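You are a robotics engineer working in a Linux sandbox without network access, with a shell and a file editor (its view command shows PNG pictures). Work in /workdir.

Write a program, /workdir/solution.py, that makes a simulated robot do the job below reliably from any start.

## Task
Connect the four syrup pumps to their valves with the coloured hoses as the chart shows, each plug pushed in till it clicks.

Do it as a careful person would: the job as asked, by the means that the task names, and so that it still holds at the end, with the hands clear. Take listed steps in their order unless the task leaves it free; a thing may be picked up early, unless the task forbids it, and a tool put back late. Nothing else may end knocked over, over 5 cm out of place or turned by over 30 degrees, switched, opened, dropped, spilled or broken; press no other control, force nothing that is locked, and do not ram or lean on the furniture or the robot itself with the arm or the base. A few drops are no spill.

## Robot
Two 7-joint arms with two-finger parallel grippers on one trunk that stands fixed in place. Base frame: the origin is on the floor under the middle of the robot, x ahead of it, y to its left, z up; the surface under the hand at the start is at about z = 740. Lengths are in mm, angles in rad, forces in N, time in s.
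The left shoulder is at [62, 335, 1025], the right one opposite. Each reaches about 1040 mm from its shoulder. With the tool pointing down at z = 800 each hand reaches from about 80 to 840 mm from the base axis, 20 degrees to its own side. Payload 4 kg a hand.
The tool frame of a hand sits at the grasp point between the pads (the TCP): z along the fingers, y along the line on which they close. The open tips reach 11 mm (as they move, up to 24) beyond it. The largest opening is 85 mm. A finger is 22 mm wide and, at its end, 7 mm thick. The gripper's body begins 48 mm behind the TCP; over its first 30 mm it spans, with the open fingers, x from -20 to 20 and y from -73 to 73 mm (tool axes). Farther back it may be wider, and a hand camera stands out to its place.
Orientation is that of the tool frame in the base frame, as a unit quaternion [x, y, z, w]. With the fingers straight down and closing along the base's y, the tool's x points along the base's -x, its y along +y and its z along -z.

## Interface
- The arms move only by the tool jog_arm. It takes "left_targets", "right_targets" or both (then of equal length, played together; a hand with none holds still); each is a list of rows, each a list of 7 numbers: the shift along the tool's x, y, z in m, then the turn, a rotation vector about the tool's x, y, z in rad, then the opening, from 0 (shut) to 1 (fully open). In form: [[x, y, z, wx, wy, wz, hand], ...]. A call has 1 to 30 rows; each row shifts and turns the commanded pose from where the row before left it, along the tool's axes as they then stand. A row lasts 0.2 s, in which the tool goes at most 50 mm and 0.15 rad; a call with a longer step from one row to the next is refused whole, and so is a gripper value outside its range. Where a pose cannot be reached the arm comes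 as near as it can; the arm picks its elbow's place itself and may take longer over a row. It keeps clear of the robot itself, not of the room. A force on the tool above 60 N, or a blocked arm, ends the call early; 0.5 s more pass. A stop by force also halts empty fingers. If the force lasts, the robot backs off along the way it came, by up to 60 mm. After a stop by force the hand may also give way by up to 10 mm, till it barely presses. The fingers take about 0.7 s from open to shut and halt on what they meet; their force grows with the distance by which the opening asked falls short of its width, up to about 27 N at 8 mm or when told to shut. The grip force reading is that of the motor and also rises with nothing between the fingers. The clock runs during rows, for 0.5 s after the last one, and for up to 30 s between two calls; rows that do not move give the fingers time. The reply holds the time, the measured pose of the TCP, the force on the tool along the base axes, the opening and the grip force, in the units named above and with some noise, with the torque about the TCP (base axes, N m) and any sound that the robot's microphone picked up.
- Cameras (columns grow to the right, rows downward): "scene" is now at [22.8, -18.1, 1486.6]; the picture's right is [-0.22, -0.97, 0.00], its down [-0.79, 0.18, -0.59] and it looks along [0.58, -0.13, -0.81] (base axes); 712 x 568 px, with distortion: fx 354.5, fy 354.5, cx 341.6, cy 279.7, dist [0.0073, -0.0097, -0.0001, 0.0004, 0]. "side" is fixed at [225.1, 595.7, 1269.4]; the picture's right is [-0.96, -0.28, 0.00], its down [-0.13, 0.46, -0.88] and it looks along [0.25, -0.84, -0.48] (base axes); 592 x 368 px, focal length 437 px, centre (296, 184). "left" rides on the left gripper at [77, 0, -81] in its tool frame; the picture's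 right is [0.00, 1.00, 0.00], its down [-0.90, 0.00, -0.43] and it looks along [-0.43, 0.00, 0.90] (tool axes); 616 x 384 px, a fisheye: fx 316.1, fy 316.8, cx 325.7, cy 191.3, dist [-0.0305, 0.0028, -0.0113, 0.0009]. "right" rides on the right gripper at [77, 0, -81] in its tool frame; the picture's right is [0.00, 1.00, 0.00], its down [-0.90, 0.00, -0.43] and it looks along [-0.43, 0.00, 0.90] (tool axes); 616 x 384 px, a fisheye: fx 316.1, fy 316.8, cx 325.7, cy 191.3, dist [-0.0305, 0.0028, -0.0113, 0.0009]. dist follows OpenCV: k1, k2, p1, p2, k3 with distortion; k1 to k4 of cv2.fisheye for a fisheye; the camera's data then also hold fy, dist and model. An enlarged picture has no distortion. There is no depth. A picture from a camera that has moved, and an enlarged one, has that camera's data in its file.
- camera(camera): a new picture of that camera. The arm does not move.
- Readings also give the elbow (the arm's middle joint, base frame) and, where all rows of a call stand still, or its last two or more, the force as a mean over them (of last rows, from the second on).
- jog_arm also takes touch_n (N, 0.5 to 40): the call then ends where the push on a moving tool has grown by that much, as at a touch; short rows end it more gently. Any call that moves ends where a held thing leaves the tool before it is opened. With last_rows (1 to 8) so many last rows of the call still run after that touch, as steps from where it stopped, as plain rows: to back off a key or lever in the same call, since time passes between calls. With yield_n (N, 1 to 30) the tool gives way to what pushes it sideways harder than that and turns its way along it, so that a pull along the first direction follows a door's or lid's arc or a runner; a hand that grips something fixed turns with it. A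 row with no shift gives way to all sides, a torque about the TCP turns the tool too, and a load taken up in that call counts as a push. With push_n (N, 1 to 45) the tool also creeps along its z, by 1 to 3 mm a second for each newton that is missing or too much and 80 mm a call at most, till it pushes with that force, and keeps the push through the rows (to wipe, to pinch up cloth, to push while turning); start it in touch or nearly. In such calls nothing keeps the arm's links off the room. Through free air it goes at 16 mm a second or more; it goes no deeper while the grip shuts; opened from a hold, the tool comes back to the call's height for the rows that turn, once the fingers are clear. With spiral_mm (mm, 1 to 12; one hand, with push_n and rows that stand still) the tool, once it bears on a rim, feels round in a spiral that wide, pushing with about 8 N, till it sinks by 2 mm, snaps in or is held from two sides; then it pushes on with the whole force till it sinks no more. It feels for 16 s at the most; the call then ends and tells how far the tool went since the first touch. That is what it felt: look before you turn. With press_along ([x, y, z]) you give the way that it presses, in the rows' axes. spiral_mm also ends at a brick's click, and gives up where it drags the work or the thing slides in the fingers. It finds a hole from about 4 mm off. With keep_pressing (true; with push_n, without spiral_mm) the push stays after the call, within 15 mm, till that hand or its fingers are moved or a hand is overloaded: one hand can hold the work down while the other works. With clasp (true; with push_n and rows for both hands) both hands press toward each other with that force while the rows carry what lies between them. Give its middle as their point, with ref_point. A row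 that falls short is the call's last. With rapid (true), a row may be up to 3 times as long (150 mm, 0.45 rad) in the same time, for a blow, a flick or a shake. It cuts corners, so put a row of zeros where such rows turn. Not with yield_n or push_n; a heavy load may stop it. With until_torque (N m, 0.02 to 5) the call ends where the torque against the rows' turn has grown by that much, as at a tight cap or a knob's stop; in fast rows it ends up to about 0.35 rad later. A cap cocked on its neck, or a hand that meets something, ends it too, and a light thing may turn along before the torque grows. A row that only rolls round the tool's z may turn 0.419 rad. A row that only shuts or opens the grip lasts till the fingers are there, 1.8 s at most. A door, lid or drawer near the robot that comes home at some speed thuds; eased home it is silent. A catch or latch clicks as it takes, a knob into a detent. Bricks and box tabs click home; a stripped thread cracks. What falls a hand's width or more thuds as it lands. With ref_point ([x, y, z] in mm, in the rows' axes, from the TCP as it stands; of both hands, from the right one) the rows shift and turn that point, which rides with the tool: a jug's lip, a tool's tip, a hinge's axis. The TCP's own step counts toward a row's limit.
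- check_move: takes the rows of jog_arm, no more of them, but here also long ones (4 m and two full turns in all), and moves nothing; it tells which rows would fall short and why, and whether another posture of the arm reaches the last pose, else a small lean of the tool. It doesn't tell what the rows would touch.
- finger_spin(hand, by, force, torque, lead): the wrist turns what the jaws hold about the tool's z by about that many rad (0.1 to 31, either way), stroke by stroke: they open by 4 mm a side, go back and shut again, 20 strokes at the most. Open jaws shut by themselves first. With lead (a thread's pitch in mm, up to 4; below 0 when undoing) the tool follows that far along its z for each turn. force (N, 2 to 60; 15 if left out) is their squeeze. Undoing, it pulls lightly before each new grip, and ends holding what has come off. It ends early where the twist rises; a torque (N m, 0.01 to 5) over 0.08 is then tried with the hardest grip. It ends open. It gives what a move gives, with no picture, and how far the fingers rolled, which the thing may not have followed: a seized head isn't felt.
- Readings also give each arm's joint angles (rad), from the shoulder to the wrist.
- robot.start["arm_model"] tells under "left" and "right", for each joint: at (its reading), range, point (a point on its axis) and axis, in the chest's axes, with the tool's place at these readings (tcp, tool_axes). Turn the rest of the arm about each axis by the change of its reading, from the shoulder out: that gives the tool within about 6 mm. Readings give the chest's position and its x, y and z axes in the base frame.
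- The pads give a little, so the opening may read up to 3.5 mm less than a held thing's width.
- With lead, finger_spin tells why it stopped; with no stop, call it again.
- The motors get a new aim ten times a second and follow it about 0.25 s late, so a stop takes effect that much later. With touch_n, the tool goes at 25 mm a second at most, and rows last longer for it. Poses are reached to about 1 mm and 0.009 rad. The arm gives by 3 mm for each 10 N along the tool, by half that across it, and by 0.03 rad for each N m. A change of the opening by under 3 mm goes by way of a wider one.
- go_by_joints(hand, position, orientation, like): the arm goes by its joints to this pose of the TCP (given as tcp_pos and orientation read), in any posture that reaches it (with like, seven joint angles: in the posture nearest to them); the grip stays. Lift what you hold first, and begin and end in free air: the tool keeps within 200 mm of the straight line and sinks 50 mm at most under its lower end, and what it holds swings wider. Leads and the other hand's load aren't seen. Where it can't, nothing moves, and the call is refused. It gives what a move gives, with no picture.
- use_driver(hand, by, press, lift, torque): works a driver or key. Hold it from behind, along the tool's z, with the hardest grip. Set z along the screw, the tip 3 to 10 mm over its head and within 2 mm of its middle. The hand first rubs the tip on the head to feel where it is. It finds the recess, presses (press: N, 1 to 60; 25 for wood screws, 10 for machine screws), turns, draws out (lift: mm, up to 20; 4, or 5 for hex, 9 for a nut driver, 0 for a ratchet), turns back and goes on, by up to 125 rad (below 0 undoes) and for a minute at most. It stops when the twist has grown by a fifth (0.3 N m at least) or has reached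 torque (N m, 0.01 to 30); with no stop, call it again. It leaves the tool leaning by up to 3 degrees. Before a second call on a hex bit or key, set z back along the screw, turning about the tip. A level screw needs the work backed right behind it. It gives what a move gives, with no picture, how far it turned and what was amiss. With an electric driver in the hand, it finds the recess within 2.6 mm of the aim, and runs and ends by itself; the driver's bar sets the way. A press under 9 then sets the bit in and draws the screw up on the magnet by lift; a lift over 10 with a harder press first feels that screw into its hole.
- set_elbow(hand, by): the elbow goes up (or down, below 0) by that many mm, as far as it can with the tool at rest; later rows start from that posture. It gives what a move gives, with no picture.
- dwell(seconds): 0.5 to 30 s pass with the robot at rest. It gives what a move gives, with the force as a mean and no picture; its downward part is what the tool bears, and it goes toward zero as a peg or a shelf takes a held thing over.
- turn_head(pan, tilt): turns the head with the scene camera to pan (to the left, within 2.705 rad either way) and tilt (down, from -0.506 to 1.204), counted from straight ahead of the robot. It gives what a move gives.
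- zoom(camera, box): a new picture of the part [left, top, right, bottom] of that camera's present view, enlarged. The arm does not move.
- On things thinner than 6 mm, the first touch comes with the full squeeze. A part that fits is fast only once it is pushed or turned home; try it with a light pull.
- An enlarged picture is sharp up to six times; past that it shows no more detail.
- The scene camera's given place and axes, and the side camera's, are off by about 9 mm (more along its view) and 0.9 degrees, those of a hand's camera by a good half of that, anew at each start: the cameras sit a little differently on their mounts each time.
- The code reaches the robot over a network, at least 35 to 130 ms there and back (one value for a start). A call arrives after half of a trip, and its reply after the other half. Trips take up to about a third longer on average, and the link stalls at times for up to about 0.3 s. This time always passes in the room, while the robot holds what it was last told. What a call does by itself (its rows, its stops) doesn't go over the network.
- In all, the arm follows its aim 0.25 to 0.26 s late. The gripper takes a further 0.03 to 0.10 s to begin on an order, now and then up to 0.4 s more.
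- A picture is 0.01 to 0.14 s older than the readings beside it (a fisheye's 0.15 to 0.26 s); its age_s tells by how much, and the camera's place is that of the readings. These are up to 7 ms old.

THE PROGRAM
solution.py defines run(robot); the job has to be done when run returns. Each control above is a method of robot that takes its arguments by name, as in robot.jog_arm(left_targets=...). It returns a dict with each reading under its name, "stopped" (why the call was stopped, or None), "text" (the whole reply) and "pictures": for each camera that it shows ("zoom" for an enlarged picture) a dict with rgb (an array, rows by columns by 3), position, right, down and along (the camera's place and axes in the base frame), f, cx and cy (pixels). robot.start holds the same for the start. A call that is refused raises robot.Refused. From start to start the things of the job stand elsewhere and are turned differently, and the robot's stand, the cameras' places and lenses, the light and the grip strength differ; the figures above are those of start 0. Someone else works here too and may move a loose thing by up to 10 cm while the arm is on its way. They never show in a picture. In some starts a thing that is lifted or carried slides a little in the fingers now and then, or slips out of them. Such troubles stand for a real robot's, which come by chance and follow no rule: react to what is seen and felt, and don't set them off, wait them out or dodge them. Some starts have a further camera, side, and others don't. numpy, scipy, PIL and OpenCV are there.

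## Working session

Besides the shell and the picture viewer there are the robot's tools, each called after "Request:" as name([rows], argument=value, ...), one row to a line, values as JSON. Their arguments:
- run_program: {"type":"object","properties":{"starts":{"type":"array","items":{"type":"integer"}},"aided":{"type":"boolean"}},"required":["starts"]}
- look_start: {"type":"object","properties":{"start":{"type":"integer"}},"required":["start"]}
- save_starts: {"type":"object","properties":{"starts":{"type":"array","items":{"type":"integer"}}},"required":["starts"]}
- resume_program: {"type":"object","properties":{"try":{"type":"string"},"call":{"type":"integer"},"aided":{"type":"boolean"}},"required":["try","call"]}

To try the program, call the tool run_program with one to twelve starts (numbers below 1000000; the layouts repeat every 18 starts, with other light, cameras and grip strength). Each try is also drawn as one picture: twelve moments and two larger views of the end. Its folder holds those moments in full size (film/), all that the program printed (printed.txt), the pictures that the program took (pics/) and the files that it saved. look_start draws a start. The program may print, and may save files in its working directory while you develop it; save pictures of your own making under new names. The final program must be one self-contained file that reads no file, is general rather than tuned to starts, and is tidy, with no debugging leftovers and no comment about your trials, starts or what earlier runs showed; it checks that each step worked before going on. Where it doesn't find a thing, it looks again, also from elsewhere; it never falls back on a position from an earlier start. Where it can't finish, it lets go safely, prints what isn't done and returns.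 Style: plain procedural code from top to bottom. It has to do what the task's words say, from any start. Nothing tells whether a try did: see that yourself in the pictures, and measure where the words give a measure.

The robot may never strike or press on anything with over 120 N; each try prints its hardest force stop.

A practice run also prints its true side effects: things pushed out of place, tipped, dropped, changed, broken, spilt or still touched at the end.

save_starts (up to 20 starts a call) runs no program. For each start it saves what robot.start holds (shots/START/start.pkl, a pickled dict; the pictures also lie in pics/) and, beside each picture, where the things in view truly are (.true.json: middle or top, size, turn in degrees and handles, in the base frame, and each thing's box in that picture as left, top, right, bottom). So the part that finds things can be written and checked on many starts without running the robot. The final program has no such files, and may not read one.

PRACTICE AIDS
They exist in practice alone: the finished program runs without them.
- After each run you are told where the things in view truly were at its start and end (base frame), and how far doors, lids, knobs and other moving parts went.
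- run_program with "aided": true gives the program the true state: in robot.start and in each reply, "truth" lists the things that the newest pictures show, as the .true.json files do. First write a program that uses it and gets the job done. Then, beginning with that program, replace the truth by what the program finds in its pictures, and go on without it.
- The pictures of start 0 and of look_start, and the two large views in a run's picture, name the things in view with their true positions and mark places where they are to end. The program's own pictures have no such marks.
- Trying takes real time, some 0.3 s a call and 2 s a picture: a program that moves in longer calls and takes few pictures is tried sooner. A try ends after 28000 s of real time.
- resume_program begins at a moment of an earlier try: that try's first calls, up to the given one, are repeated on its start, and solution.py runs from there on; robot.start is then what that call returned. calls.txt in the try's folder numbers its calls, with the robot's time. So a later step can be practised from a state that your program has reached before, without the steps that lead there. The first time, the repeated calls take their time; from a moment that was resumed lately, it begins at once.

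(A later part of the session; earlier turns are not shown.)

View /workdir/runs/002_start0/film.png

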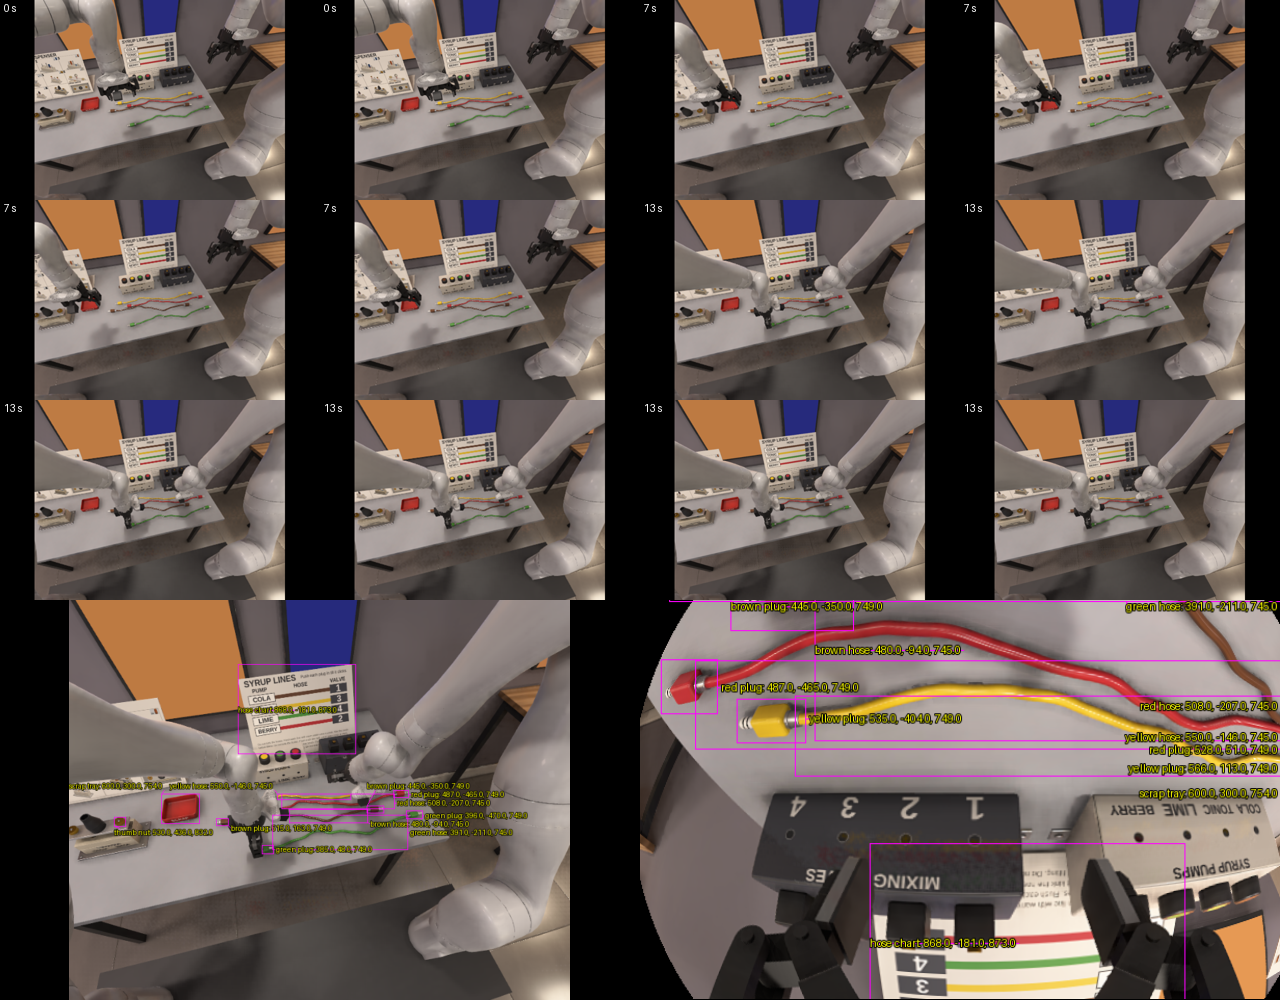

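```bash
cd /workdir; cat > mont.py <<'EOF'
import sys
from PIL import Image, ImageDraw
out, cols = sys.argv[1], int(sys.argv[2])
sc = 1.0
fs = sys.argv[3:]
if fs[0].startswith('x'): sc = float(fs[0][1:]); fs = fs[1:]
ims = [Image.open(f).convert('RGB') for f in fs]
ims = [i.resize((int(i.width*sc), int(i.height*sc)), Image.LANCZOS) for i in ims]
w = max(i.width for i in ims)
rows = [ims[i:i+cols] for i in range(0, len(ims), cols)]
hs = [max(i.height for i in r) for r in rows]
W = Image.new('RGB', (w*cols, sum(hs)))
d = ImageDraw.Draw(W); k = 0
for j, r in enumerate(rows):
    for i, im in enumerate(r):
        W.paste(im, (i*w, sum(hs[:j]))); d.text((i*w+2, sum(hs[:j])+2), '/'.join(fs[k].split('/')[-3::2]), fill=(255,0,255)); k += 1
W.save(out)
EOF
P=runs/002_start0/pics; python3 mont.py v/a.png 4 x0.8 $P/002_left.png $P/005_left.png $P/010_right.png $P/014_left.png $P/003_zoom.png $P/006_zoom.png $P/011_zoom.png $P/015_zoom.png
```

```text
(no output)
```

View /workdir/v/a.png

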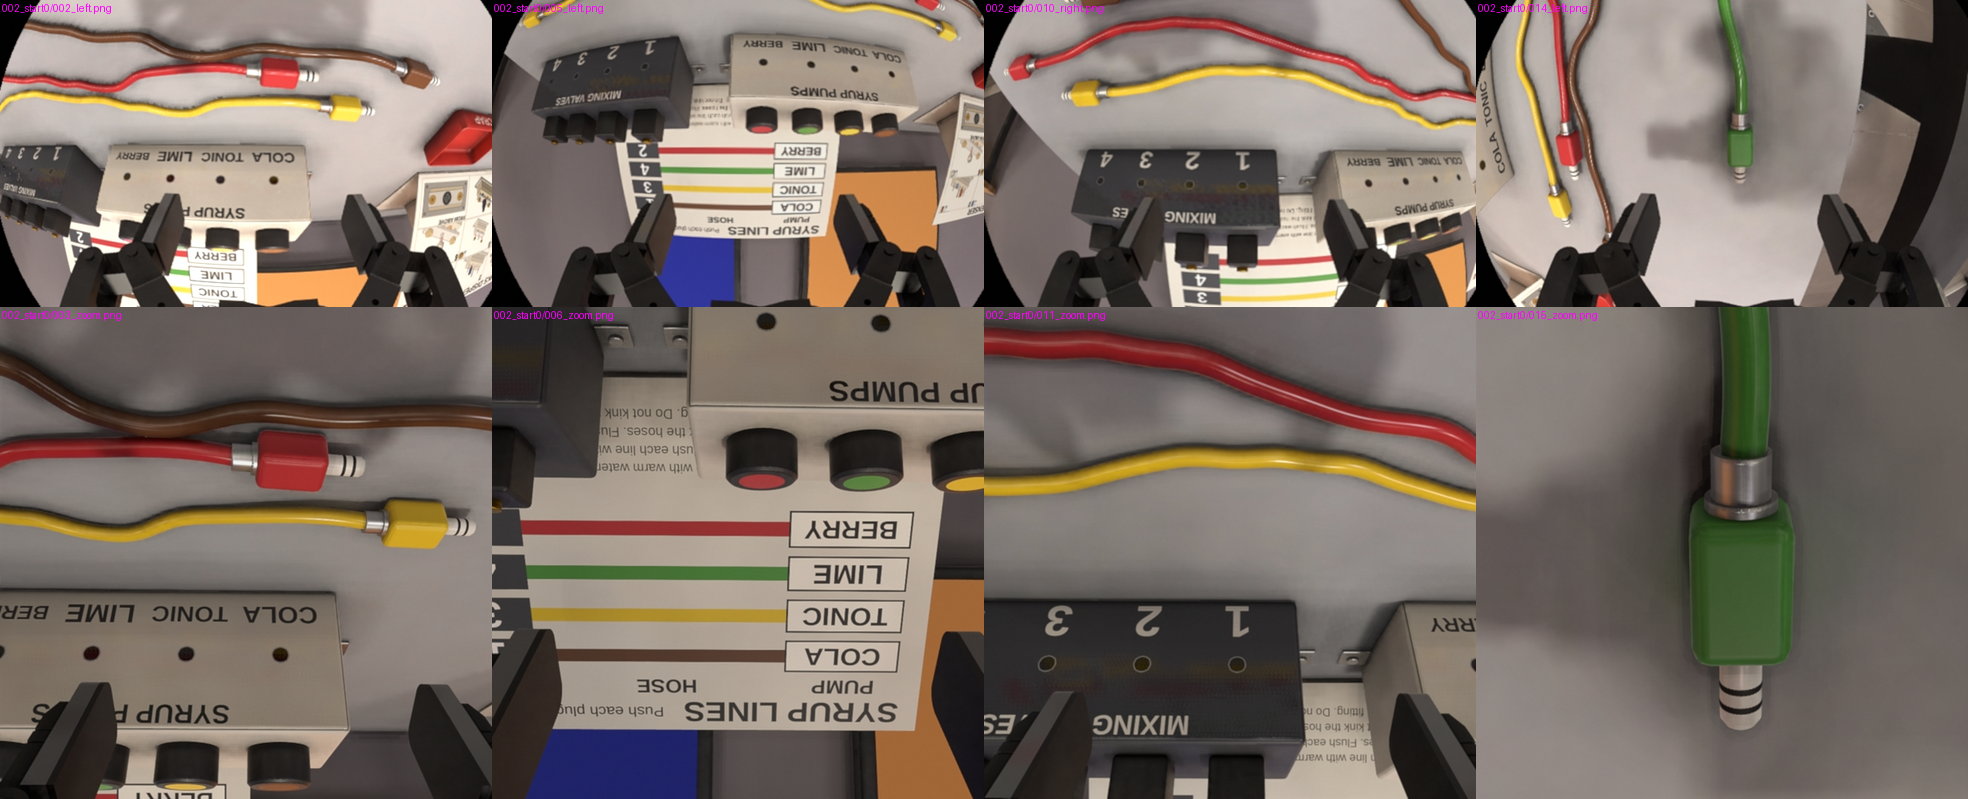

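```bash
cd /workdir; cat > geo.py <<'EOF'
import numpy as np, cv2, json
from PIL import Image
np.set_printoptions(precision=2, suppress=True, linewidth=160)
def load(path):
    p = json.load(open(path[:-4] + '.json'))
    for k in ('position','right','down','along'): p[k] = np.array(p[k], float)
    p['rgb'] = np.array(Image.open(path).convert('RGB'))
    return p
def axes(p):
    return np.stack([p['right'], p['down'], p['along']], 1)
def project(p, X):
    X = np.asarray(X, float)
    c = (X - p['position']) @ axes(p)
    if p.get('model') == 'fisheye':
        r = np.hypot(c[...,0], c[...,1]); t = np.arctan2(r, c[...,2]); k = p['dist']
        s = t*(1+k[0]*t**2+k[1]*t**4+k[2]*t**6+k[3]*t**8)/np.maximum(r,1e-9)
    else: s = 1/c[...,2]
    return np.stack([p['cx']+p['f']*c[...,0]*s, p['cy']+p.get('fy',p['f'])*c[...,1]*s], -1)
def ray(p, uv):
    uv = np.asarray(uv, float)
    x = (uv[...,0]-p['cx'])/p['f']; y = (uv[...,1]-p['cy'])/p.get('fy',p['f'])
    if p.get('model') == 'fisheye':
        d = np.hypot(x,y); t = d.copy(); k = p['dist']
        for _ in range(20): t = d/(1+k[0]*t**2+k[1]*t**4+k[2]*t**6+k[3]*t**8)
        s = np.sin(t)/np.maximum(d,1e-9); c = np.stack([x*s,y*s,np.cos(t)],-1)
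    else:
        c = np.stack([x,y,np.ones_like(x)],-1); c = c/np.linalg.norm(c,axis=-1,keepdims=True)
    return c @ axes(p).T
def tri(obs):
    A = np.zeros((3,3)); b = np.zeros(3)
    for p, uv in obs:
        d = ray(p, uv); M = np.eye(3)-np.outer(d,d); A += M; b += M@p['position']
    X = np.linalg.solve(A,b)
    return X, [np.round(project(p,X)-uv,1).tolist() for p,uv in obs]
def onz(p, uv, z):
    d = ray(p, uv); return p['position'] + d*((z-p['position'][2])/d[...,2])[...,None]
def plane_img(p, o, ex, ey, w, h):
    g = o + np.arange(w)[None,:,None]*ex + np.arange(h)[:,None,None]*ey
    m = project(p, g).astype(np.float32)
    return cv2.remap(p['rgb'], m[...,0], m[...,1], cv2.INTER_LINEAR)
EOF
python3 -c "
from geo import *
P='runs/002_start0/pics/'
a,b,c,d,e,f=[load(P+n+'.png') for n in ['002_left','005_left','010_right','003_zoom','006_zoom','011_zoom']]
s=1/0.8
def A(x,y): return np.array([x*s,y*s])
def B(x,y): return np.array([(x-492)*s,y*s])
def C(x,y): return np.array([(x-984)*s,y*s])
print(tri([(a,A(274,180)),(b,B(892,74)),(c,C(1458,178))]))
print(tri([(a,A(220,180)),(b,B(854,69)),(c,C(1435,180))]))
print(tri([(a,A(170,178)),(b,B(811,65)),(c,C(1406,182))]))
print(tri([(a,A(127,177)),(b,B(763,62)),(c,C(1368,183))]))
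print(tri([(b,B(645,67)),(c,C(1243,185))]))
print(tri([(b,B(608,71)),(c,C(1189,185))]))
print(tri([(b,B(576,77)),(c,C(1140,183))]))
print(tri([(b,B(549,82)),(c,C(1101,181))]))
ims=[]
for p in (a,b,c):
    ims.append(plane_img(p,np.array([640,100,900.]),np.array([0,-.4,0]),np.array([0,0,-.4]),1400,450))
Image.fromarray(np.vstack(ims)).save('v/a.png')
g=load(P+'015_zoom.png')
Image.fromarray(np.hstack([plane_img(g,np.array([410,90,z]),np.array([-.1,0,0]),np.array([0,-.1,0]),500,800) for z in (749,757.)])).save('v/b.png')
"
```

```text
(array([646.5 ,  43.63, 781.76]), [[-0.8, 5.2], [1.8, -1.4], [-1.1, -2.2]])
(array([645.53, -11.66, 782.26]), [[-0.8, 4.9], [1.9, -1.6], [-1.2, -2.2]])
(array([644.13, -65.88, 782.38]), [[-0.5, 5.3], [1.3, -2.1], [-0.9, -2.7]])
(array([ 644.45, -120.67,  781.46]), [[-0.1, 3.5], [0.3, -1.3], [-0.3, -2.3]])
(array([ 643.84, -258.65,  782.81]), [[-0.3, 0.4], [0.3, -0.4]])
(array([ 644.17, -313.5 ,  782.29]), [[-0.7, 1.4], [0.9, -1.6]])
(array([ 641.78, -367.91,  783.49]), [[-0.5, 0.7], [0.6, -0.8]])
(array([ 625.91, -408.52,  791.22]), [[-0.0, -0.2], [0.0, 0.3]])
```

View /workdir/v/b.png

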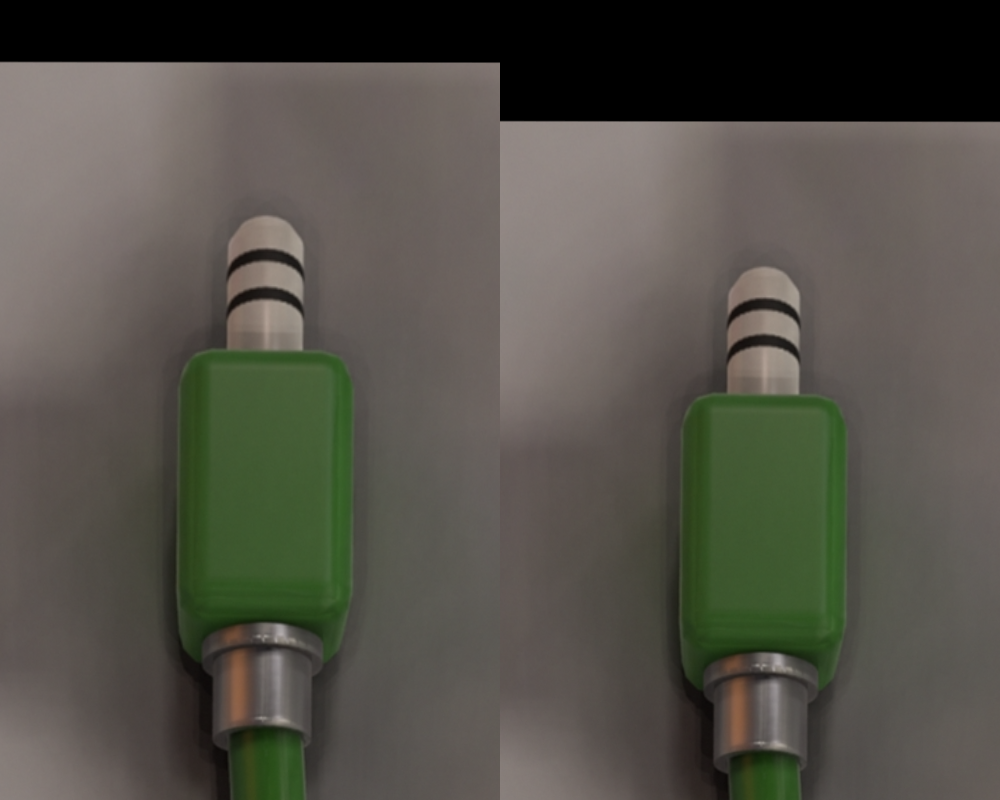

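```bash
cd /workdir; cat > base.py <<'EOF'
import numpy as np, cv2, pickle, time
from scipy.spatial.transform import Rotation as Rot
from scipy.optimize import least_squares
np.set_printoptions(precision=2, suppress=True, linewidth=160)
S = {'grip': {'left': 1.0, 'right': 1.0}}
def note(r):
    if 'left_tcp_pos' in r: S['r'] = r
    return r
def pose(hand):
    r = S['r']
    return np.array(r[hand + '_tcp_pos'], float), Rot.from_quat(r[hand + '_orientation']).as_matrix()
def down(yaw, pitch=0.0):
    """yaw: heading of tool -x; pitch>0: fingers lean forward"""
    return (Rot.from_euler('z', yaw) * Rot.from_euler('y', np.pi - pitch)).as_matrix()
def nrows(p0, R0, p1, R1, step, turn):
    return int(max(1, np.ceil(np.linalg.norm(p1 - p0) / step), np.ceil(Rot.from_matrix(R0.T @ R1).magnitude() / turn)))
def rows_to(p0, R0, p1, R1, grip, n):
    rv = Rot.from_matrix(R0.T @ R1).as_rotvec()
    rows = []; R = R0
    for i in range(n):
        d = R.T @ (p1 - p0) / n / 1000
        rows.append([*map(float, d), *map(float, rv / n), float(grip)])
        R = R @ Rot.from_rotvec(rv / n).as_matrix()
    return rows
def show(r, hands, goals=None):
    for hand in hands:
        p1, R1 = pose(hand)
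        e = '' if not goals else f"err {p1-goals[hand][0]} {np.round(Rot.from_matrix(R1@goals[hand][1].T).as_rotvec(), 4).tolist()}"
        print(' ', r['clock'], hand, p1, e, 'stop', r['stopped'], 'F', r[hand + '_wrist_force'], 'w', r[hand+'_grip_width'], r[hand+'_grasp_force'], 'q', r[hand + '_joint angles'], 'el', r[hand+'_elbow'])
    extra = [l for l in r['text'].split('\n') if not l.startswith(('left_', 'right_', 'clock', 'chest', 'head', 'left joints', 'right joints'))]
    if extra: print('   ', extra, [k for k in r if not k.startswith(('left_', 'right_', 'clock', 'chest', 'head'))])
def move(robot, goals, step=40., turn=0.14, rest=1, **kw):
    goals = {h: (np.array(g[0], float), g[1]) for h, g in goals.items()}
    n = max(nrows(*pose(h), *g, step, turn) for h, g in goals.items())
    rows = {h: rows_to(*pose(h), *g, S['grip'][h], n) + [[0]*6+[S['grip'][h]]]*rest for h, g in goals.items()}
    for i in range(0, n + rest, 30):
        r = note(robot.jog_arm(**{h + '_targets': v[i:i + 30] for h, v in rows.items()}, **kw))
        if r['stopped']: break
    show(r, goals, goals)
    return r
def grip(robot, **g):
    S['grip'].update(g)
    r = note(robot.jog_arm(**{h + '_targets': [[0]*6+[v]]*2 for h, v in g.items()}))
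    show(r, g)
def fk(robot, hand, q):
    m = robot.start['arm_model'][hand] if 'arm_model' in robot.start else S['model'][hand]
    R = np.eye(3); t = np.zeros(3); pts = []
    for a, pt, ax, qi in zip(m['at'], m['point'], m['axis'], q):
        pt = np.array(pt); pts.append(R @ pt + t)
        Ri = Rot.from_rotvec(np.array(ax) / np.linalg.norm(ax) * (qi - a)).as_matrix()
        t = R @ (pt - Ri @ pt) + t; R = R @ Ri
    c = np.array(S['r']['chest position'])
    return R @ np.array(m['tcp']) + t + c, R @ np.array(m['tool_axes']).T, np.array(pts) + c
EOF
cat > ikt.py <<'EOF'
exec(open('base.py').read())
class R_: pass
robot=R_(); robot.start=pickle.load(open('shots/0/start.pkl','rb')); note(robot.start)
def ik(hand,p,R,q0,ey):
    def res(q):
        P,Q,pts=fk(robot,hand,q)
        return np.r_[P-p,300*Rot.from_matrix(Q@R.T).as_rotvec(),0.01*(pts[3][1]-ey)]
    s=least_squares(res,q0); return s.x, fk(robot,hand,s.x)[2][3], np.abs(s.fun[:6]).max()
for p,yaw in [((535,-404,765),-90),((400,-470,765),-90),((300,-170,765),-90),((630,-423,800),0),((630,-258,800),0),((730,-423,800),0),((530,-423,800),0)]:
    for ey in (-400,-500,-600):
        print(p,yaw,ey,*ik('right',np.array(p),down(np.radians(yaw)),[0,.6,0,1.5,0,1,2.5],ey))
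EOF
python3 ikt.py
```

```text
(535, -404, 765) -90 -400 [-0.22  0.78 -0.1   1.73  0.12  0.64  1.63] [ 345.61 -400.   1325.55] 3.410605131648481e-13
(535, -404, 765) -90 -500 [-0.54  0.88 -0.62  1.71  0.69  0.78  1.15] [ 333.18 -500.   1295.78] 2.8421709430404007e-13
(535, -404, 765) -90 -600 [-0.77  1.14 -1.14  1.71  1.16  1.12  0.83] [ 327.08 -600.   1205.87] 2.2737367544323206e-13
(400, -470, 765) -90 -400 [-0.26  0.63  0.18  2.13 -0.27  0.41  2.23] [ 298.81 -400.   1363.94] 1.1368683772161603e-13
(400, -470, 765) -90 -500 [-0.68  0.68 -0.4   2.11  0.58  0.46  1.4 ] [ 259.12 -500.   1354.08] 5.115907697472721e-13
(400, -470, 765) -90 -600 [-1.    0.86 -0.9   2.1   1.07  0.75  0.95] [ 225.69 -600.   1301.71] 5.684341886080801e-13
(300, -170, 765) -90 -400 [-0.18  0.98 -1.17  2.35  1.35  0.9  -0.4 ] [ 398.07 -400.   1265.23] 2.8421709430404007e-13
(300, -170, 765) -90 -500 [-0.24  1.39 -1.57  2.34  1.44  1.45 -0.52] [ 457.62 -440.16 1107.22] 0.007362541603537414
(300, -170, 765) -90 -600 [-0.24  1.39 -1.57  2.34  1.44  1.45 -0.52] [ 457.61 -440.2  1107.21] 0.019662725916495115
(630, -423, 800) 0 -400 [-0.2   0.88 -0.07  1.32  0.07  0.94  3.26] [ 375.95 -400.   1293.47] 1.7053025658242404e-13
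(630, -423, 800) 0 -500 [-0.49  0.99 -0.67  1.3   0.63  1.06  2.88] [ 364.67 -500.   1259.8 ] 2.2737367544323206e-13
(630, -423, 800) 0 -600 [-0.69  1.37 -1.48  1.29  1.35  1.54  2.55] [ 370.07 -600.   1114.3 ] 2.2737367544323206e-13
(630, -258, 800) 0 -400 [-0.19  0.97 -0.62  1.32  0.59  1.04  2.61] [ 397.24 -400.   1266.26] 6.821210263296962e-13
(630, -258, 800) 0 -500 [-0.4   1.33 -1.41  1.31  1.3   1.49  2.27] [ 430.18 -500.   1130.1 ] 3.979039320256561e-12
(630, -258, 800) 0 -600 [-0.41  1.45 -1.61  1.31  1.47  1.64  2.23] [ 438.21 -505.65 1080.92] 0.007160460987655678
(730, -423, 800) 0 -400 [-0.17  1.12 -0.1   0.77  0.09  1.25  3.24] [ 432.14 -400.   1207.83] 2.2737367544323206e-13
(730, -423, 800) 0 -500 [-0.41  1.3  -1.08  0.75  1.03  1.45  2.9 ] [ 426.73 -500.   1141.34] 2.8761876326322036e-13
(730, -423, 800) 0 -600 [-0.44  1.47 -1.61  0.75  1.54  1.67  2.83] [ 432.92 -519.15 1071.72] 0.010043881891369798
(530, -423, 800) 0 -400 [-0.24  0.71 -0.06  1.72  0.06  0.72  3.28] [ 323.22 -400.   1345.35] 3.410605131648481e-13
(530, -423, 800) 0 -500 [-0.58  0.81 -0.62  1.7   0.6   0.83  2.83] [ 308.24 -500.   1318.81] 2.0744503555404615e-12
(530, -423, 800) 0 -600 [-0.81  1.06 -1.14  1.69  1.06  1.14  2.49] [ 303.31 -600.   1236.77] 5.684341886080801e-13
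```

```bash
cd /workdir; cat base.py > solution.py; cat >> solution.py <<'EOF'
def run(robot):
    note(robot.start)
    yl, yr = np.radians(87), np.radians(-93)
    def body(c, yaw): return np.array([c[0] - 9*np.cos(yaw), c[1] - 9*np.sin(yaw), 765.5])
    L, Rr = body((566, 113), yl), body((535, -404), yr)
    up = np.array([0, 0, 1.])
    r = note(robot.go_by_joints(hand='right', position=(Rr + 200*up).tolist(), orientation=Rot.from_matrix(down(yr)).as_quat().tolist(), like=[-0.54, 0.7, -0.62, 1.5, 0.69, 1.0, 1.15])); show(r, ['right'])
    S['grip'].update(left=0.42, right=0.42)
    move(robot, {'left': (L + 150*up, down(yl)), 'right': (Rr + 150*up, down(yr))})
    move(robot, {'left': (L + 40*up, down(yl)), 'right': (Rr + 40*up, down(yr))})
    move(robot, {'left': (L + 10*up, down(yl)), 'right': (Rr + 10*up, down(yr))})
    robot.camera(camera='left'); robot.camera(camera='right')
    move(robot, {'left': (L, down(yl)), 'right': (Rr, down(yr))})
    grip(robot, left=0, right=0)
    robot.camera(camera='left'); robot.camera(camera='right')
    move(robot, {'left': (L + 100*up + [0,-20,0], down(yl)), 'right': (Rr + 100*up + [0,20,0], down(yr))})
    robot.camera(camera='scene'); robot.camera(camera='side')
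    move(robot, {'left': ([580, -11.7, 865], down(0)), 'right': ([580, -368, 865], down(0))})
    robot.camera(camera='scene'); robot.camera(camera='side')
    move(robot, {'left': ([600, -11.7, 799], down(0)), 'right': ([600, -368, 799], down(0))})
    move(robot, {'left': ([600, -11.7, 799], down(0)), 'right': ([600, -368, 799], down(0))})
    robot.camera(camera='scene'); robot.camera(camera='side')
    robot.camera(camera='left'); robot.camera(camera='right')
    robot.zoom(camera='left', box=[240, 150, 410, 320]); robot.zoom(camera='right', box=[240, 150, 410, 320])
EOF
```

```text
(no output)
```

Request:
run_program(starts=[0])

```text
start 0: the program ran to its end; ended at 28 s after 24 calls; force stops 0; side effects: sy tonic hose a is still touched; sy tonic hose b is still touched; picture: runs/003_start0/film.png
truly, at the start (base frame, mm): brown hose middle [480.0, -94.0, 745.0]; brown plug middle [515.0, 163.0, 749.0], turned -8.0 degrees; brown plug middle [445.0, -350.0, 749.0], turned 172.0 degrees; yellow hose middle [550.0, -146.0, 745.0]; yellow plug middle [566.0, 113.0, 749.0], turned -3.0 degrees; yellow plug middle [535.0, -404.0, 749.0], turned 177.0 degrees; green hose middle [391.0, -211.0, 745.0]; green plug middle [385.0, 48.0, 749.0], turned 1.0 degrees; green plug middle [396.0, -470.0, 749.0], turned -179.0 degrees; red hose middle [508.0, -207.0, 745.0]; red plug middle [528.0, 51.0, 749.0], turned -5.0 degrees; red plug middle [487.0, -465.0, 749.0], turned 175.0 degrees
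truly, at the end (base frame, mm): brown hose middle [480.0, -94.0, 745.0]; brown plug middle [515.0, 163.0, 749.0], turned -8.0 degrees; brown plug middle [445.0, -350.0, 749.0], turned 172.0 degrees; yellow hose middle [506.0, -197.0, 770.0]; yellow plug middle [609.0, -11.0, 784.0], turned -90.0 degrees; yellow plug middle [608.0, -368.0, 783.0], turned -90.0 degrees; green hose middle [391.0, -211.0, 745.0]; green plug middle [385.0, 48.0, 749.0], turned 1.0 degrees; green plug middle [396.0, -470.0, 749.0], turned -179.0 degrees; red hose middle [508.0, -207.0, 745.0]; red plug middle [528.0, 51.0, 749.0], turned -5.0 degrees; red plug middle [487.0, -465.0, 749.0], turned 175.0 degrees; hose chart middle [868.0, -181.0, 873.0], turned -89.0 degrees; scrap tray middle [600.0, 300.0, 754.0], turned -90.0 degrees
297.1]
  17.4 right [ 537.1 -395.3  778. ] err [ 1.63 -0.29  2.5 ] [0.007, -0.0016, 0.0] stop None F [0.3, -0.1, -0.2] w 36.2 0.1 q [-0.529, 0.857, -0.628, 1.707, 0.658, 0.799, 1.107] el [330.1, -496.2, 1302.1]
  18.6 left [565.  102.9 765. ] err [-0.53 -1.11 -0.5 ] [-0.0001, -0.0028, 0.0] stop None F [0.5, -1.1, 0.1] w 35.0 0.0 q [0.408, 0.887, -0.023, 1.443, 0.026, 0.81, 1.183] el [361.6, 208.2, 1290.1]
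  18.6 right [ 534.  -395.2  766.1] err [-1.47 -0.19  0.6 ] [-0.0028, 0.0001, 0.0] stop None F [0.3, 0.7, -0.6] w 36.2 0.0 q [-0.511, 0.871, -0.606, 1.723, 0.679, 0.77, 1.086] el [336.0, -492.8, 1297.6]
  20.1 left [565.1 103.1 765.1]  stop None F [0.7, 0.8, -0.7] w 18.2 26.5 q [0.4, 0.885, -0.03, 1.447, 0.021, 0.808, 1.192] el [363.5, 207.2, 1288.1]
  20.1 right [ 534.  -395.3  766.3]  stop None F [0.0, 1.1, 1.1] w 18.0 27.3 q [-0.511, 0.871, -0.606, 1.723, 0.679, 0.77, 1.086] el [336.0, -492.8, 1297.6]
  21.7 left [564.5  83.2 864.7] err [-1.03 -0.81 -0.8 ] [0.0014, -0.0015, 0.0] stop None F [-0.4, 0.8, -0.2] w 18.2 27.0 q [0.435, 0.757, -0.035, 1.333, 0.031, 1.051, 1.147] el [324.6, 214.3, 1329.9]
  21.7 right [ 536.5 -375.3  865.8] err [ 1.03 -0.29  0.3 ] [-0.0028, 0.0001, 0.0] stop None F [-0.3, -0.5, 0.0] w 18.0 26.9 q [-0.531, 0.714, -0.712, 1.644, 0.543, 0.99, 1.152] el [288.9, -474.7, 1344.8]
  25.2 left [580.6 -12.1 866. ] err [ 0.6 -0.4  1. ] [0.004, -0.002, 0.004] stop None F [-0.3, 0.2, -0.2] w 18.2 27.3 q [0.421, 0.934, -0.384, 1.026, 0.328, 1.236, 2.37] el [371.2, 200.1, 1278.9]
  25.2 right [ 580.6 -367.7  865.7] err [0.6 0.3 0.7] [0.004, 0.0, 0.002] stop None F [0.3, 0.5, -0.4] w 18.0 26.7 q [-0.614, 0.946, -1.066, 1.475, 0.85, 1.229, 2.578] el [332.6, -536.1, 1273.4]
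  26.6 left [599.4 -11.8 796.8] err [-0.6 -0.1 -2.2] [0.002, 0.002, -0.004] stop None F [-0.4, -0.7, 0.2] w 18.2 27.3 q [0.414, 1.051, -0.367, 1.007, 0.351, 1.14, 2.389] el [395.7, 190.0, 1235.2]
  26.6 right [ 601.7 -368.6  798.1] err [ 1.7 -0.6 -0.9] [0.004, 0.0, 0.0] stop None F [0.4, 0.1, 0.2] w 18.0 26.6 q [-0.569, 1.07, -1.002, 1.45, 0.942, 1.147, 2.55] el [361.2, -533.5, 1231.6]
  27.6 left [600.4 -11.  799.9] err [0.4 0.7 0.9] [0.002, 0.002, -0.004] stop None F [-0.2, -0.3, -0.8] w 18.2 26.3 q [0.414, 1.047, -0.368, 1.002, 0.349, 1.148, 2.393] el [394.0, 189.8, 1237.2]
  27.6 right [ 599.5 -367.9  800.2] err [-0.5  0.1  1.2] [-0.006, 0.002, -0.002] stop None F [-0.4, 0.1, 0.9] w 18.0 26.6 q [-0.564, 1.061, -1.0, 1.456, 0.942, 1.148, 2.539] el [365.5, -530.9, 1234.3]
```

```bash
cd /workdir; head -8 runs/003_start0/printed.txt; ls runs/003_start0/pics/*.png | xargs -n1 basename | tr '\n' ' '; python3 mont.py v/a.png 4 x0.8 $(ls runs/003_start0/pics/*.png | tail -n +5)
```

```text
  11.9 right [ 535.7 -395.4  965.6]  stop None F [0.2, 0.5, 0.0] w 85.2 0.2 q [-0.614, 0.606, -0.798, 1.48, 0.445, 1.248, 1.279] el [248.6, -471.5, 1372.3]
  15.0 left [564.3 104.8 917.5] err [-1.23  0.79  2.  ] [0.0001, 0.0028, -0.0014] stop None F [0.2, 0.6, 0.1] w 35.0 0.1 q [0.393, 0.681, -0.044, 1.3, 0.03, 1.162, 1.187] el [305.6, 236.0, 1350.6]
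  15.0 right [ 535.6 -394.5  915.2] err [ 0.13  0.51 -0.3 ] [-0.0028, 0.0001, 0.0] stop None F [0.1, -0.4, 0.1] w 36.2 0.0 q [-0.597, 0.654, -0.761, 1.573, 0.489, 1.112, 1.237] el [265.6, -479.0, 1359.1]
  16.4 left [567.9 102.6 802.8] err [ 2.37 -1.41 -2.7 ] [0.0028, -0.0001, 0.0] stop None F [-0.8, 0.3, -0.1] w 35.0 0.0 q [0.407, 0.831, -0.021, 1.414, 0.021, 0.897, 1.189] el [347.0, 212.5, 1307.3]
  16.4 right [ 534.5 -394.7  801.7] err [-0.97  0.31 -3.8 ] [-0.0028, 0.0001, 0.0] stop None F [-0.2, 0.2, -0.6] w 36.2 0.0 q [-0.529, 0.808, -0.637, 1.703, 0.62, 0.841, 1.131] el [319.9, -487.7, 1318.4]
  17.4 left [565.6 105.1 775.4] err [ 0.07  1.09 -0.1 ] [-0.0001, -0.0028, 0.0] stop None F [0.2, 0.7, -0.2] w 35.0 0.1 q [0.403, 0.869, -0.023, 1.442, 0.024, 0.831, 1.189] el [359.5, 207.7, 1297.1]
  17.4 right [ 537.1 -395.3  778. ] err [ 1.63 -0.29  2.5 ] [0.007, -0.0016, 0.0] stop None F [0.3, -0.1, -0.2] w 36.2 0.1 q [-0.529, 0.857, -0.628, 1.707, 0.658, 0.799, 1.107] el [330.1, -496.2, 1302.1]
  18.6 left [565.  102.9 765. ] err [-0.53 -1.11 -0.5 ] [-0.0001, -0.0028, 0.0] stop None F [0.5, -1.1, 0.1] w 35.0 0.0 q [0.408, 0.887, -0.023, 1.443, 0.026, 0.81, 1.183] el [361.6, 208.2, 1290.1]
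000_left.png 000_right.png 000_scene.png 000_side.png 007_left.png 008_right.png 011_left.png 012_right.png 014_scene.png 015_side.png 017_scene.png 018_side.png 021_scene.png 022_side.png 023_left.png 024_right.png 025_zoom.png 026_zoom.png 
```

View /workdir/v/a.png

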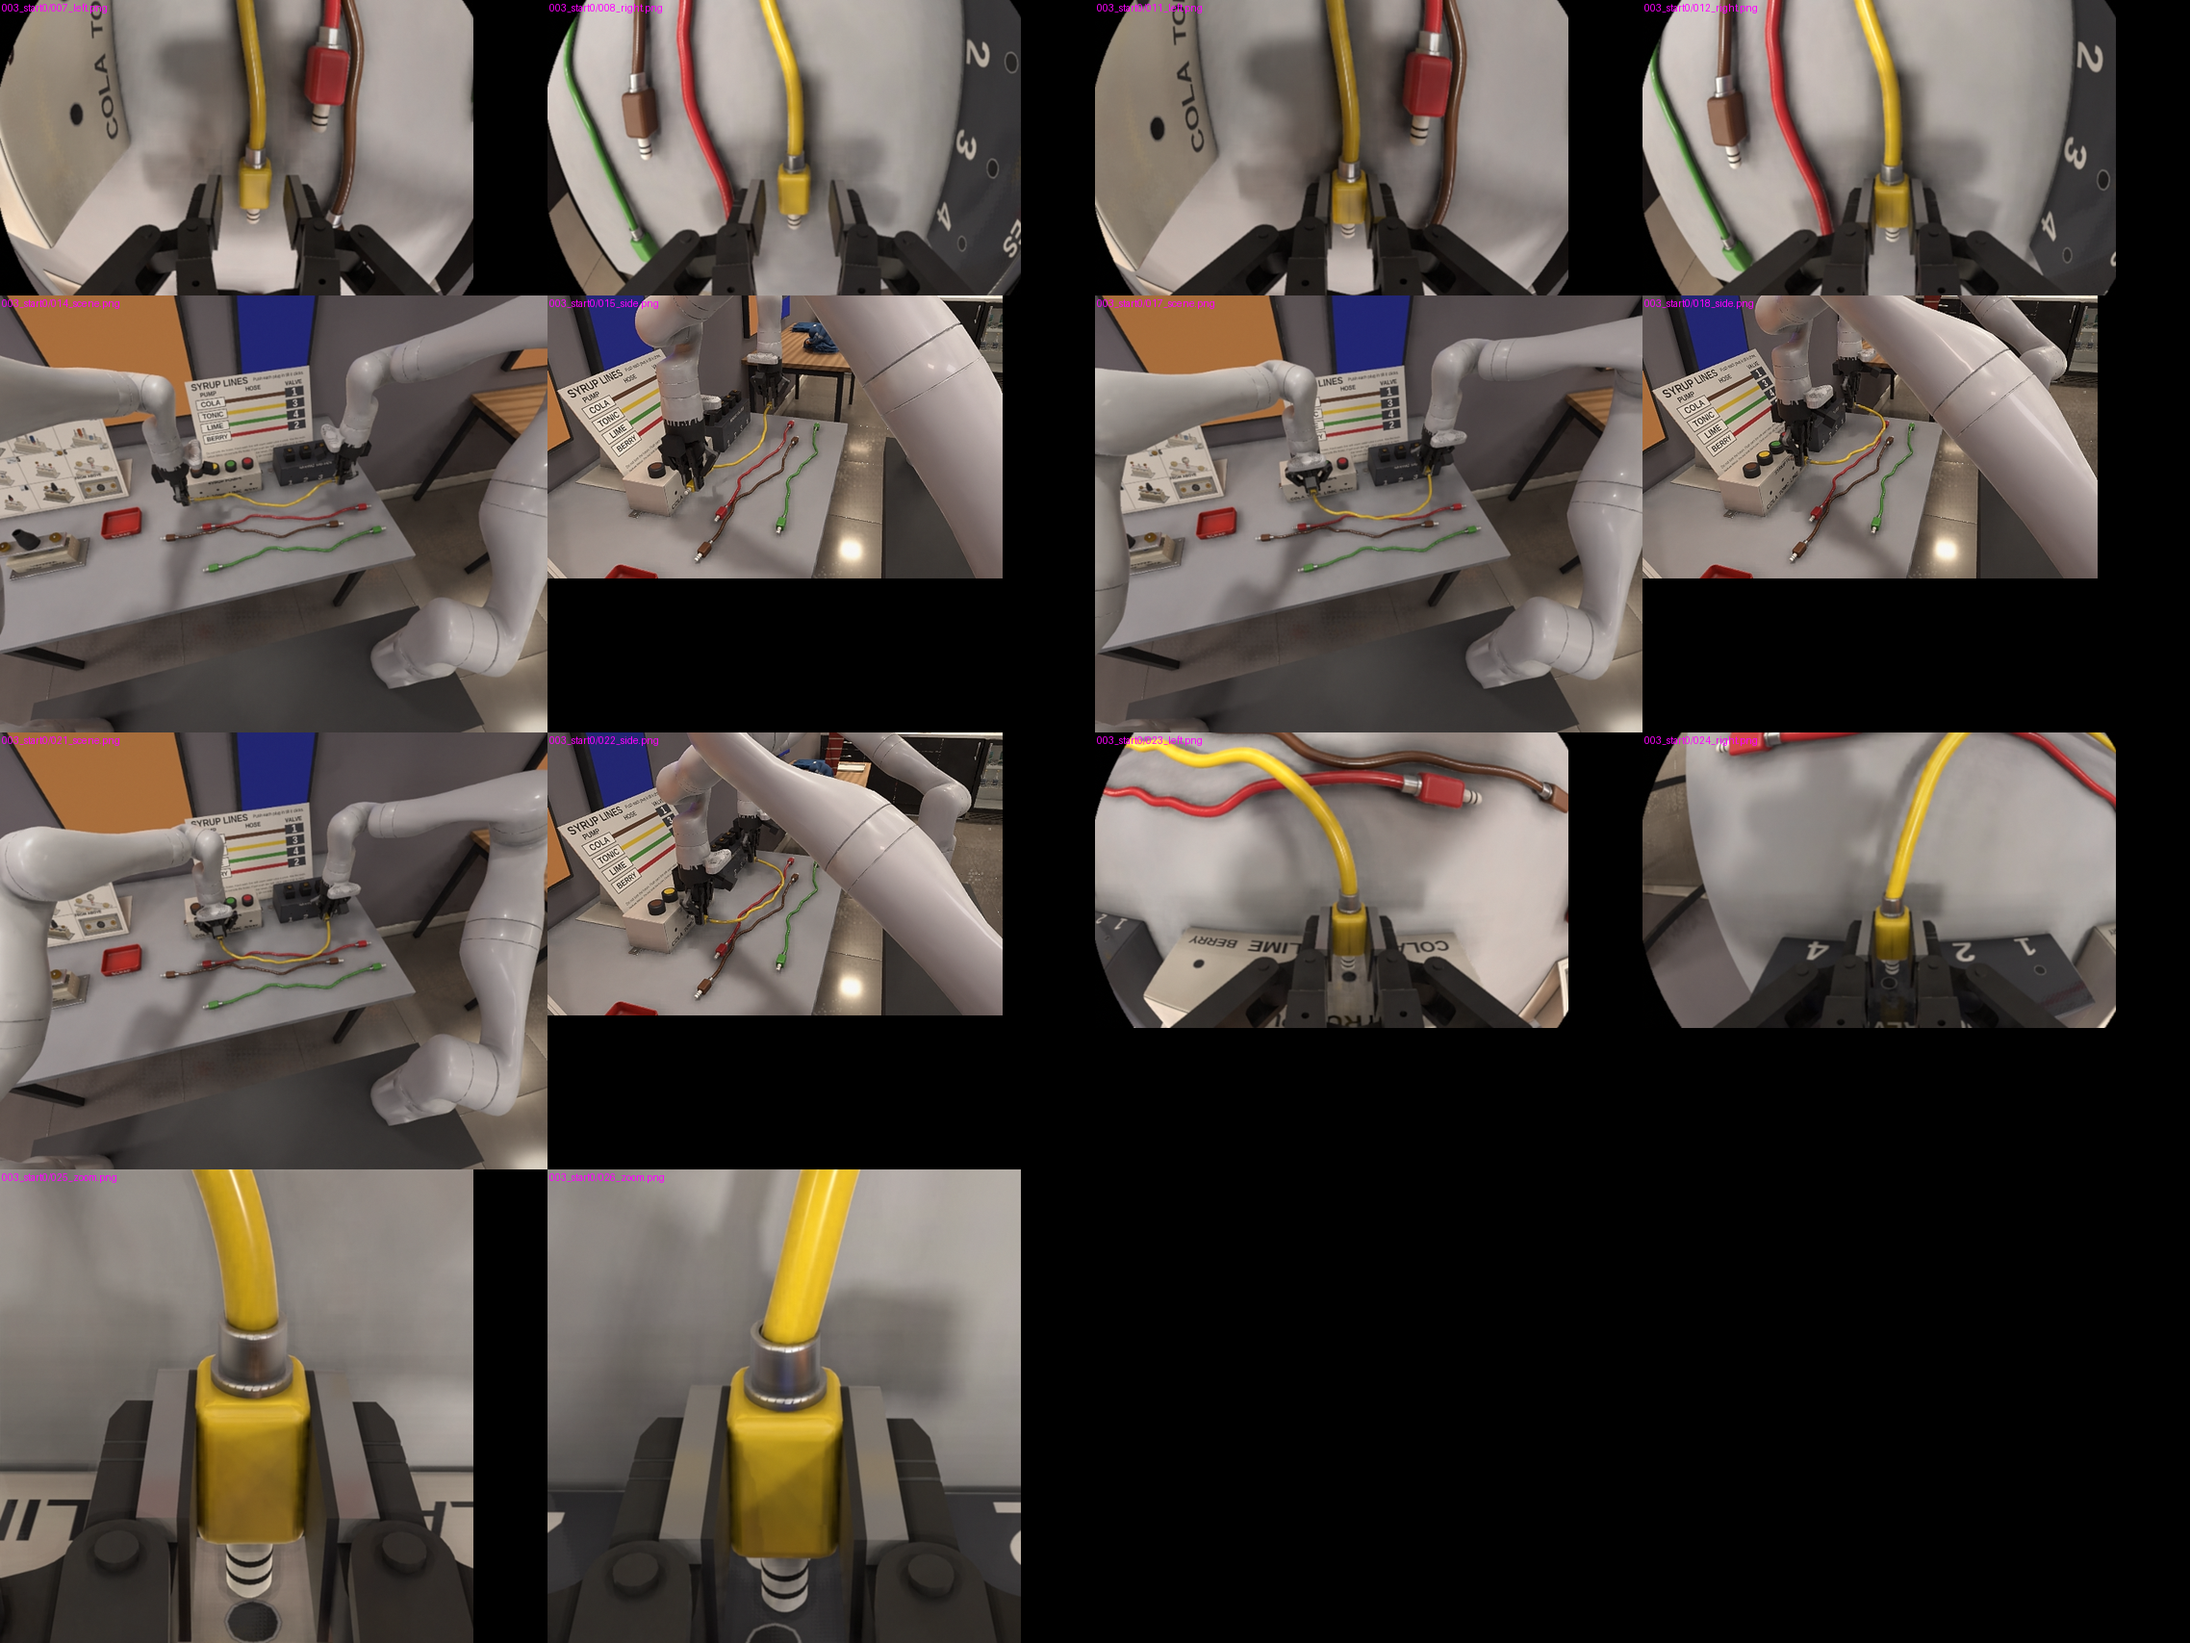

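```bash
cd /workdir; cat base.py > solution.py; cat >> solution.py <<'EOF'
def step(robot, hand, d, rest=2, **kw):
    p, R = pose(hand)
    g = S['grip'][hand]
    r = note(robot.jog_arm(**{hand + '_targets': [[*(R.T @ np.array(d) / 1000).tolist(), 0, 0, 0, g]] + [[0]*6+[g]]*rest}, **kw))
    extra = [l for l in r['text'].split('\n') if not l.startswith(('left_', 'right_', 'clock', 'chest', 'head', 'left joints', 'right joints'))]
    print(hand, r[hand+'_tcp_pos'], 'F', r[hand+'_wrist_force'], 'M', r[hand+'_moment'], r['stopped'], extra, [(k, r[k]) for k in r if not k.startswith(('left_', 'right_', 'clock', 'chest', 'head', 'text', 'pict', 'stopped', 'left j', 'right j'))])
    return r
def run(robot):
    S['grip'].update(left=0, right=0)
    note(robot.dwell(seconds=0.5))
    for hand in ('left', 'right'):
        step(robot, hand, [8, 0, 0])
        for i in range(22):
            r = step(robot, hand, [1.5, 0, 0])
            if abs(r[hand+'_wrist_force'][0]) > 28: break
        robot.zoom(camera=hand, box=[240, 150, 410, 320])
        for i in range(6):
            r = step(robot, hand, [-1.5, 0, 0])
EOF
```

```text
(no output)
```

Request:
resume_program(try="003_start0", call=24)

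```text
start 0: the program ran to its end; ended at 92 s after 54 calls; force stops 0; side effects: sy tonic hose a is still touched; sy tonic hose b is still touched; picture: runs/004_start0/film.png
truly, at the start (base frame, mm): brown hose middle [480.0, -94.0, 745.0]; brown plug middle [515.0, 163.0, 749.0], turned -8.0 degrees; brown plug middle [445.0, -350.0, 749.0], turned 172.0 degrees; yellow hose middle [550.0, -146.0, 745.0]; yellow plug middle [566.0, 113.0, 749.0], turned -3.0 degrees; yellow plug middle [535.0, -404.0, 749.0], turned 177.0 degrees; green hose middle [391.0, -211.0, 745.0]; green plug middle [385.0, 48.0, 749.0], turned 1.0 degrees; green plug middle [396.0, -470.0, 749.0], turned -179.0 degrees; red hose middle [508.0, -207.0, 745.0]; red plug middle [528.0, 51.0, 749.0], turned -5.0 degrees; red plug middle [487.0, -465.0, 749.0], turned 175.0 degrees
truly, at the end (base frame, mm): brown hose middle [480.0, -94.0, 745.0]; brown plug middle [515.0, 163.0, 749.0], turned -8.0 degrees; brown plug middle [445.0, -350.0, 749.0], turned 172.0 degrees; yellow hose middle [529.0, -195.0, 763.0]; yellow plug middle [634.0, -10.0, 785.0], turned -90.0 degrees; yellow plug middle [623.0, -370.0, 781.0], turned -91.0 degrees; green hose middle [391.0, -211.0, 745.0]; green plug middle [385.0, 48.0, 749.0], turned 1.0 degrees; green plug middle [396.0, -470.0, 749.0], turned -179.0 degrees; red hose middle [508.0, -207.0, 745.0]; red plug middle [529.0, 51.0, 749.0], turned -5.0 degrees; red plug middle [487.0, -465.0, 749.0], turned 176.0 degrees; hose chart middle [868.0, -181.0, 873.0], turned -89.0 degrees; scrap tray middle [600.0, 300.0, 754.0], turned -90.0 degrees
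2.3, 6.9] M [-0.4, -1.2, 0.44] None [] []
left [624.8, -10.2, 801.0] F [-26.5, 10.9, 5.2] M [-0.32, -1.17, 0.32] None [] []
left [624.8, -10.2, 801.0] F [-24.9, 8.1, 6.3] M [-0.06, -0.48, 0.28] None [] []
left [624.8, -10.1, 801.0] F [-19.9, 6.6, 6.0] M [-0.12, -0.52, 0.22] None [] []
left [624.8, -10.1, 801.0] F [-18.5, 8.0, 5.2] M [0.0, -0.13, 0.15] None [] []
left [624.8, -10.2, 801.0] F [-13.7, 6.0, 4.3] M [0.17, 0.21, 0.18] None [] []
left [624.8, -10.1, 801.0] F [-9.6, 2.7, 1.0] M [0.07, 0.12, 0.15] None [] []
right [606.9, -367.0, 800.5] F [-1.0, 0.4, 0.0] M [0.01, -0.04, -0.04] None [] []
right [607.9, -366.1, 799.9] F [-0.3, 0.7, 1.0] M [0.0, -0.01, -0.1] None [] []
right [608.5, -367.5, 798.7] F [-2.5, 1.1, -0.6] M [0.01, 0.04, -0.1] None [] []
right [608.6, -367.4, 798.7] F [-4.4, -0.2, 0.2] M [0.01, 0.03, -0.09] None [] []
right [608.7, -367.4, 798.6] F [-5.6, -0.3, 0.2] M [0.02, 0.08, -0.11] None [] []
right [608.8, -367.4, 798.6] F [-9.7, 0.2, 1.0] M [0.02, 0.12, -0.06] None [] []
right [608.8, -367.3, 798.3] F [-11.2, -0.6, 0.9] M [-0.05, 0.12, -0.13] None [] []
right [609.0, -367.3, 798.3] F [-15.8, -0.2, 1.4] M [-0.01, 0.19, -0.12] None [] []
right [609.2, -367.4, 798.6] F [-19.0, -0.4, 3.2] M [0.02, 0.24, -0.08] None [] []
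right [609.4, -367.5, 798.2] F [-23.6, 1.4, 4.8] M [0.01, 0.22, -0.08] None [] []
right [610.0, -367.3, 797.2] F [-23.6, -1.2, 5.0] M [0.04, 0.24, -0.09] None [] []
right [610.4, -367.3, 796.9] F [-24.6, -0.2, 3.8] M [0.01, 0.31, -0.1] None [] []
right [611.0, -367.3, 796.2] F [-27.6, 0.3, 2.7] M [0.02, 0.35, -0.09] None [] []
right [612.1, -367.4, 795.4] F [-27.2, 0.4, 1.9] M [0.03, 0.4, -0.12] None [] []
right [613.0, -367.5, 794.7] F [-27.6, -0.9, 0.5] M [0.04, 0.38, -0.12] None [] []
right [614.3, -367.1, 794.3] F [-27.3, 0.0, -0.9] M [0.04, 0.42, -0.07] None [] []
right [614.6, -367.1, 794.2] F [-28.0, 0.9, -0.5] M [0.01, 0.44, -0.1] None [] []
right [615.7, -367.4, 793.1] F [-28.3, 1.3, -0.7] M [-0.01, 0.37, -0.12] None [] []
right [615.7, -367.4, 793.3] F [-28.4, 0.6, -1.3] M [0.02, 0.4, -0.09] None [] []
right [615.7, -367.6, 793.5] F [-24.4, 1.9, -1.3] M [0.02, 0.37, -0.09] None [] []
right [616.0, -367.4, 794.2] F [-19.8, 0.9, -2.1] M [0.04, 0.27, -0.1] None [] []
right [615.9, -367.4, 794.6] F [-15.9, 0.8, -2.4] M [-0.02, 0.3, -0.09] None [] []
right [620.4, -369.8, 796.2] F [-6.5, -0.5, -3.3] M [-0.03, 0.17, -0.1] None [] []
right [620.4, -369.8, 796.2] F [-3.9, -2.2, -2.7] M [-0.02, 0.16, -0.15] None [] []
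```

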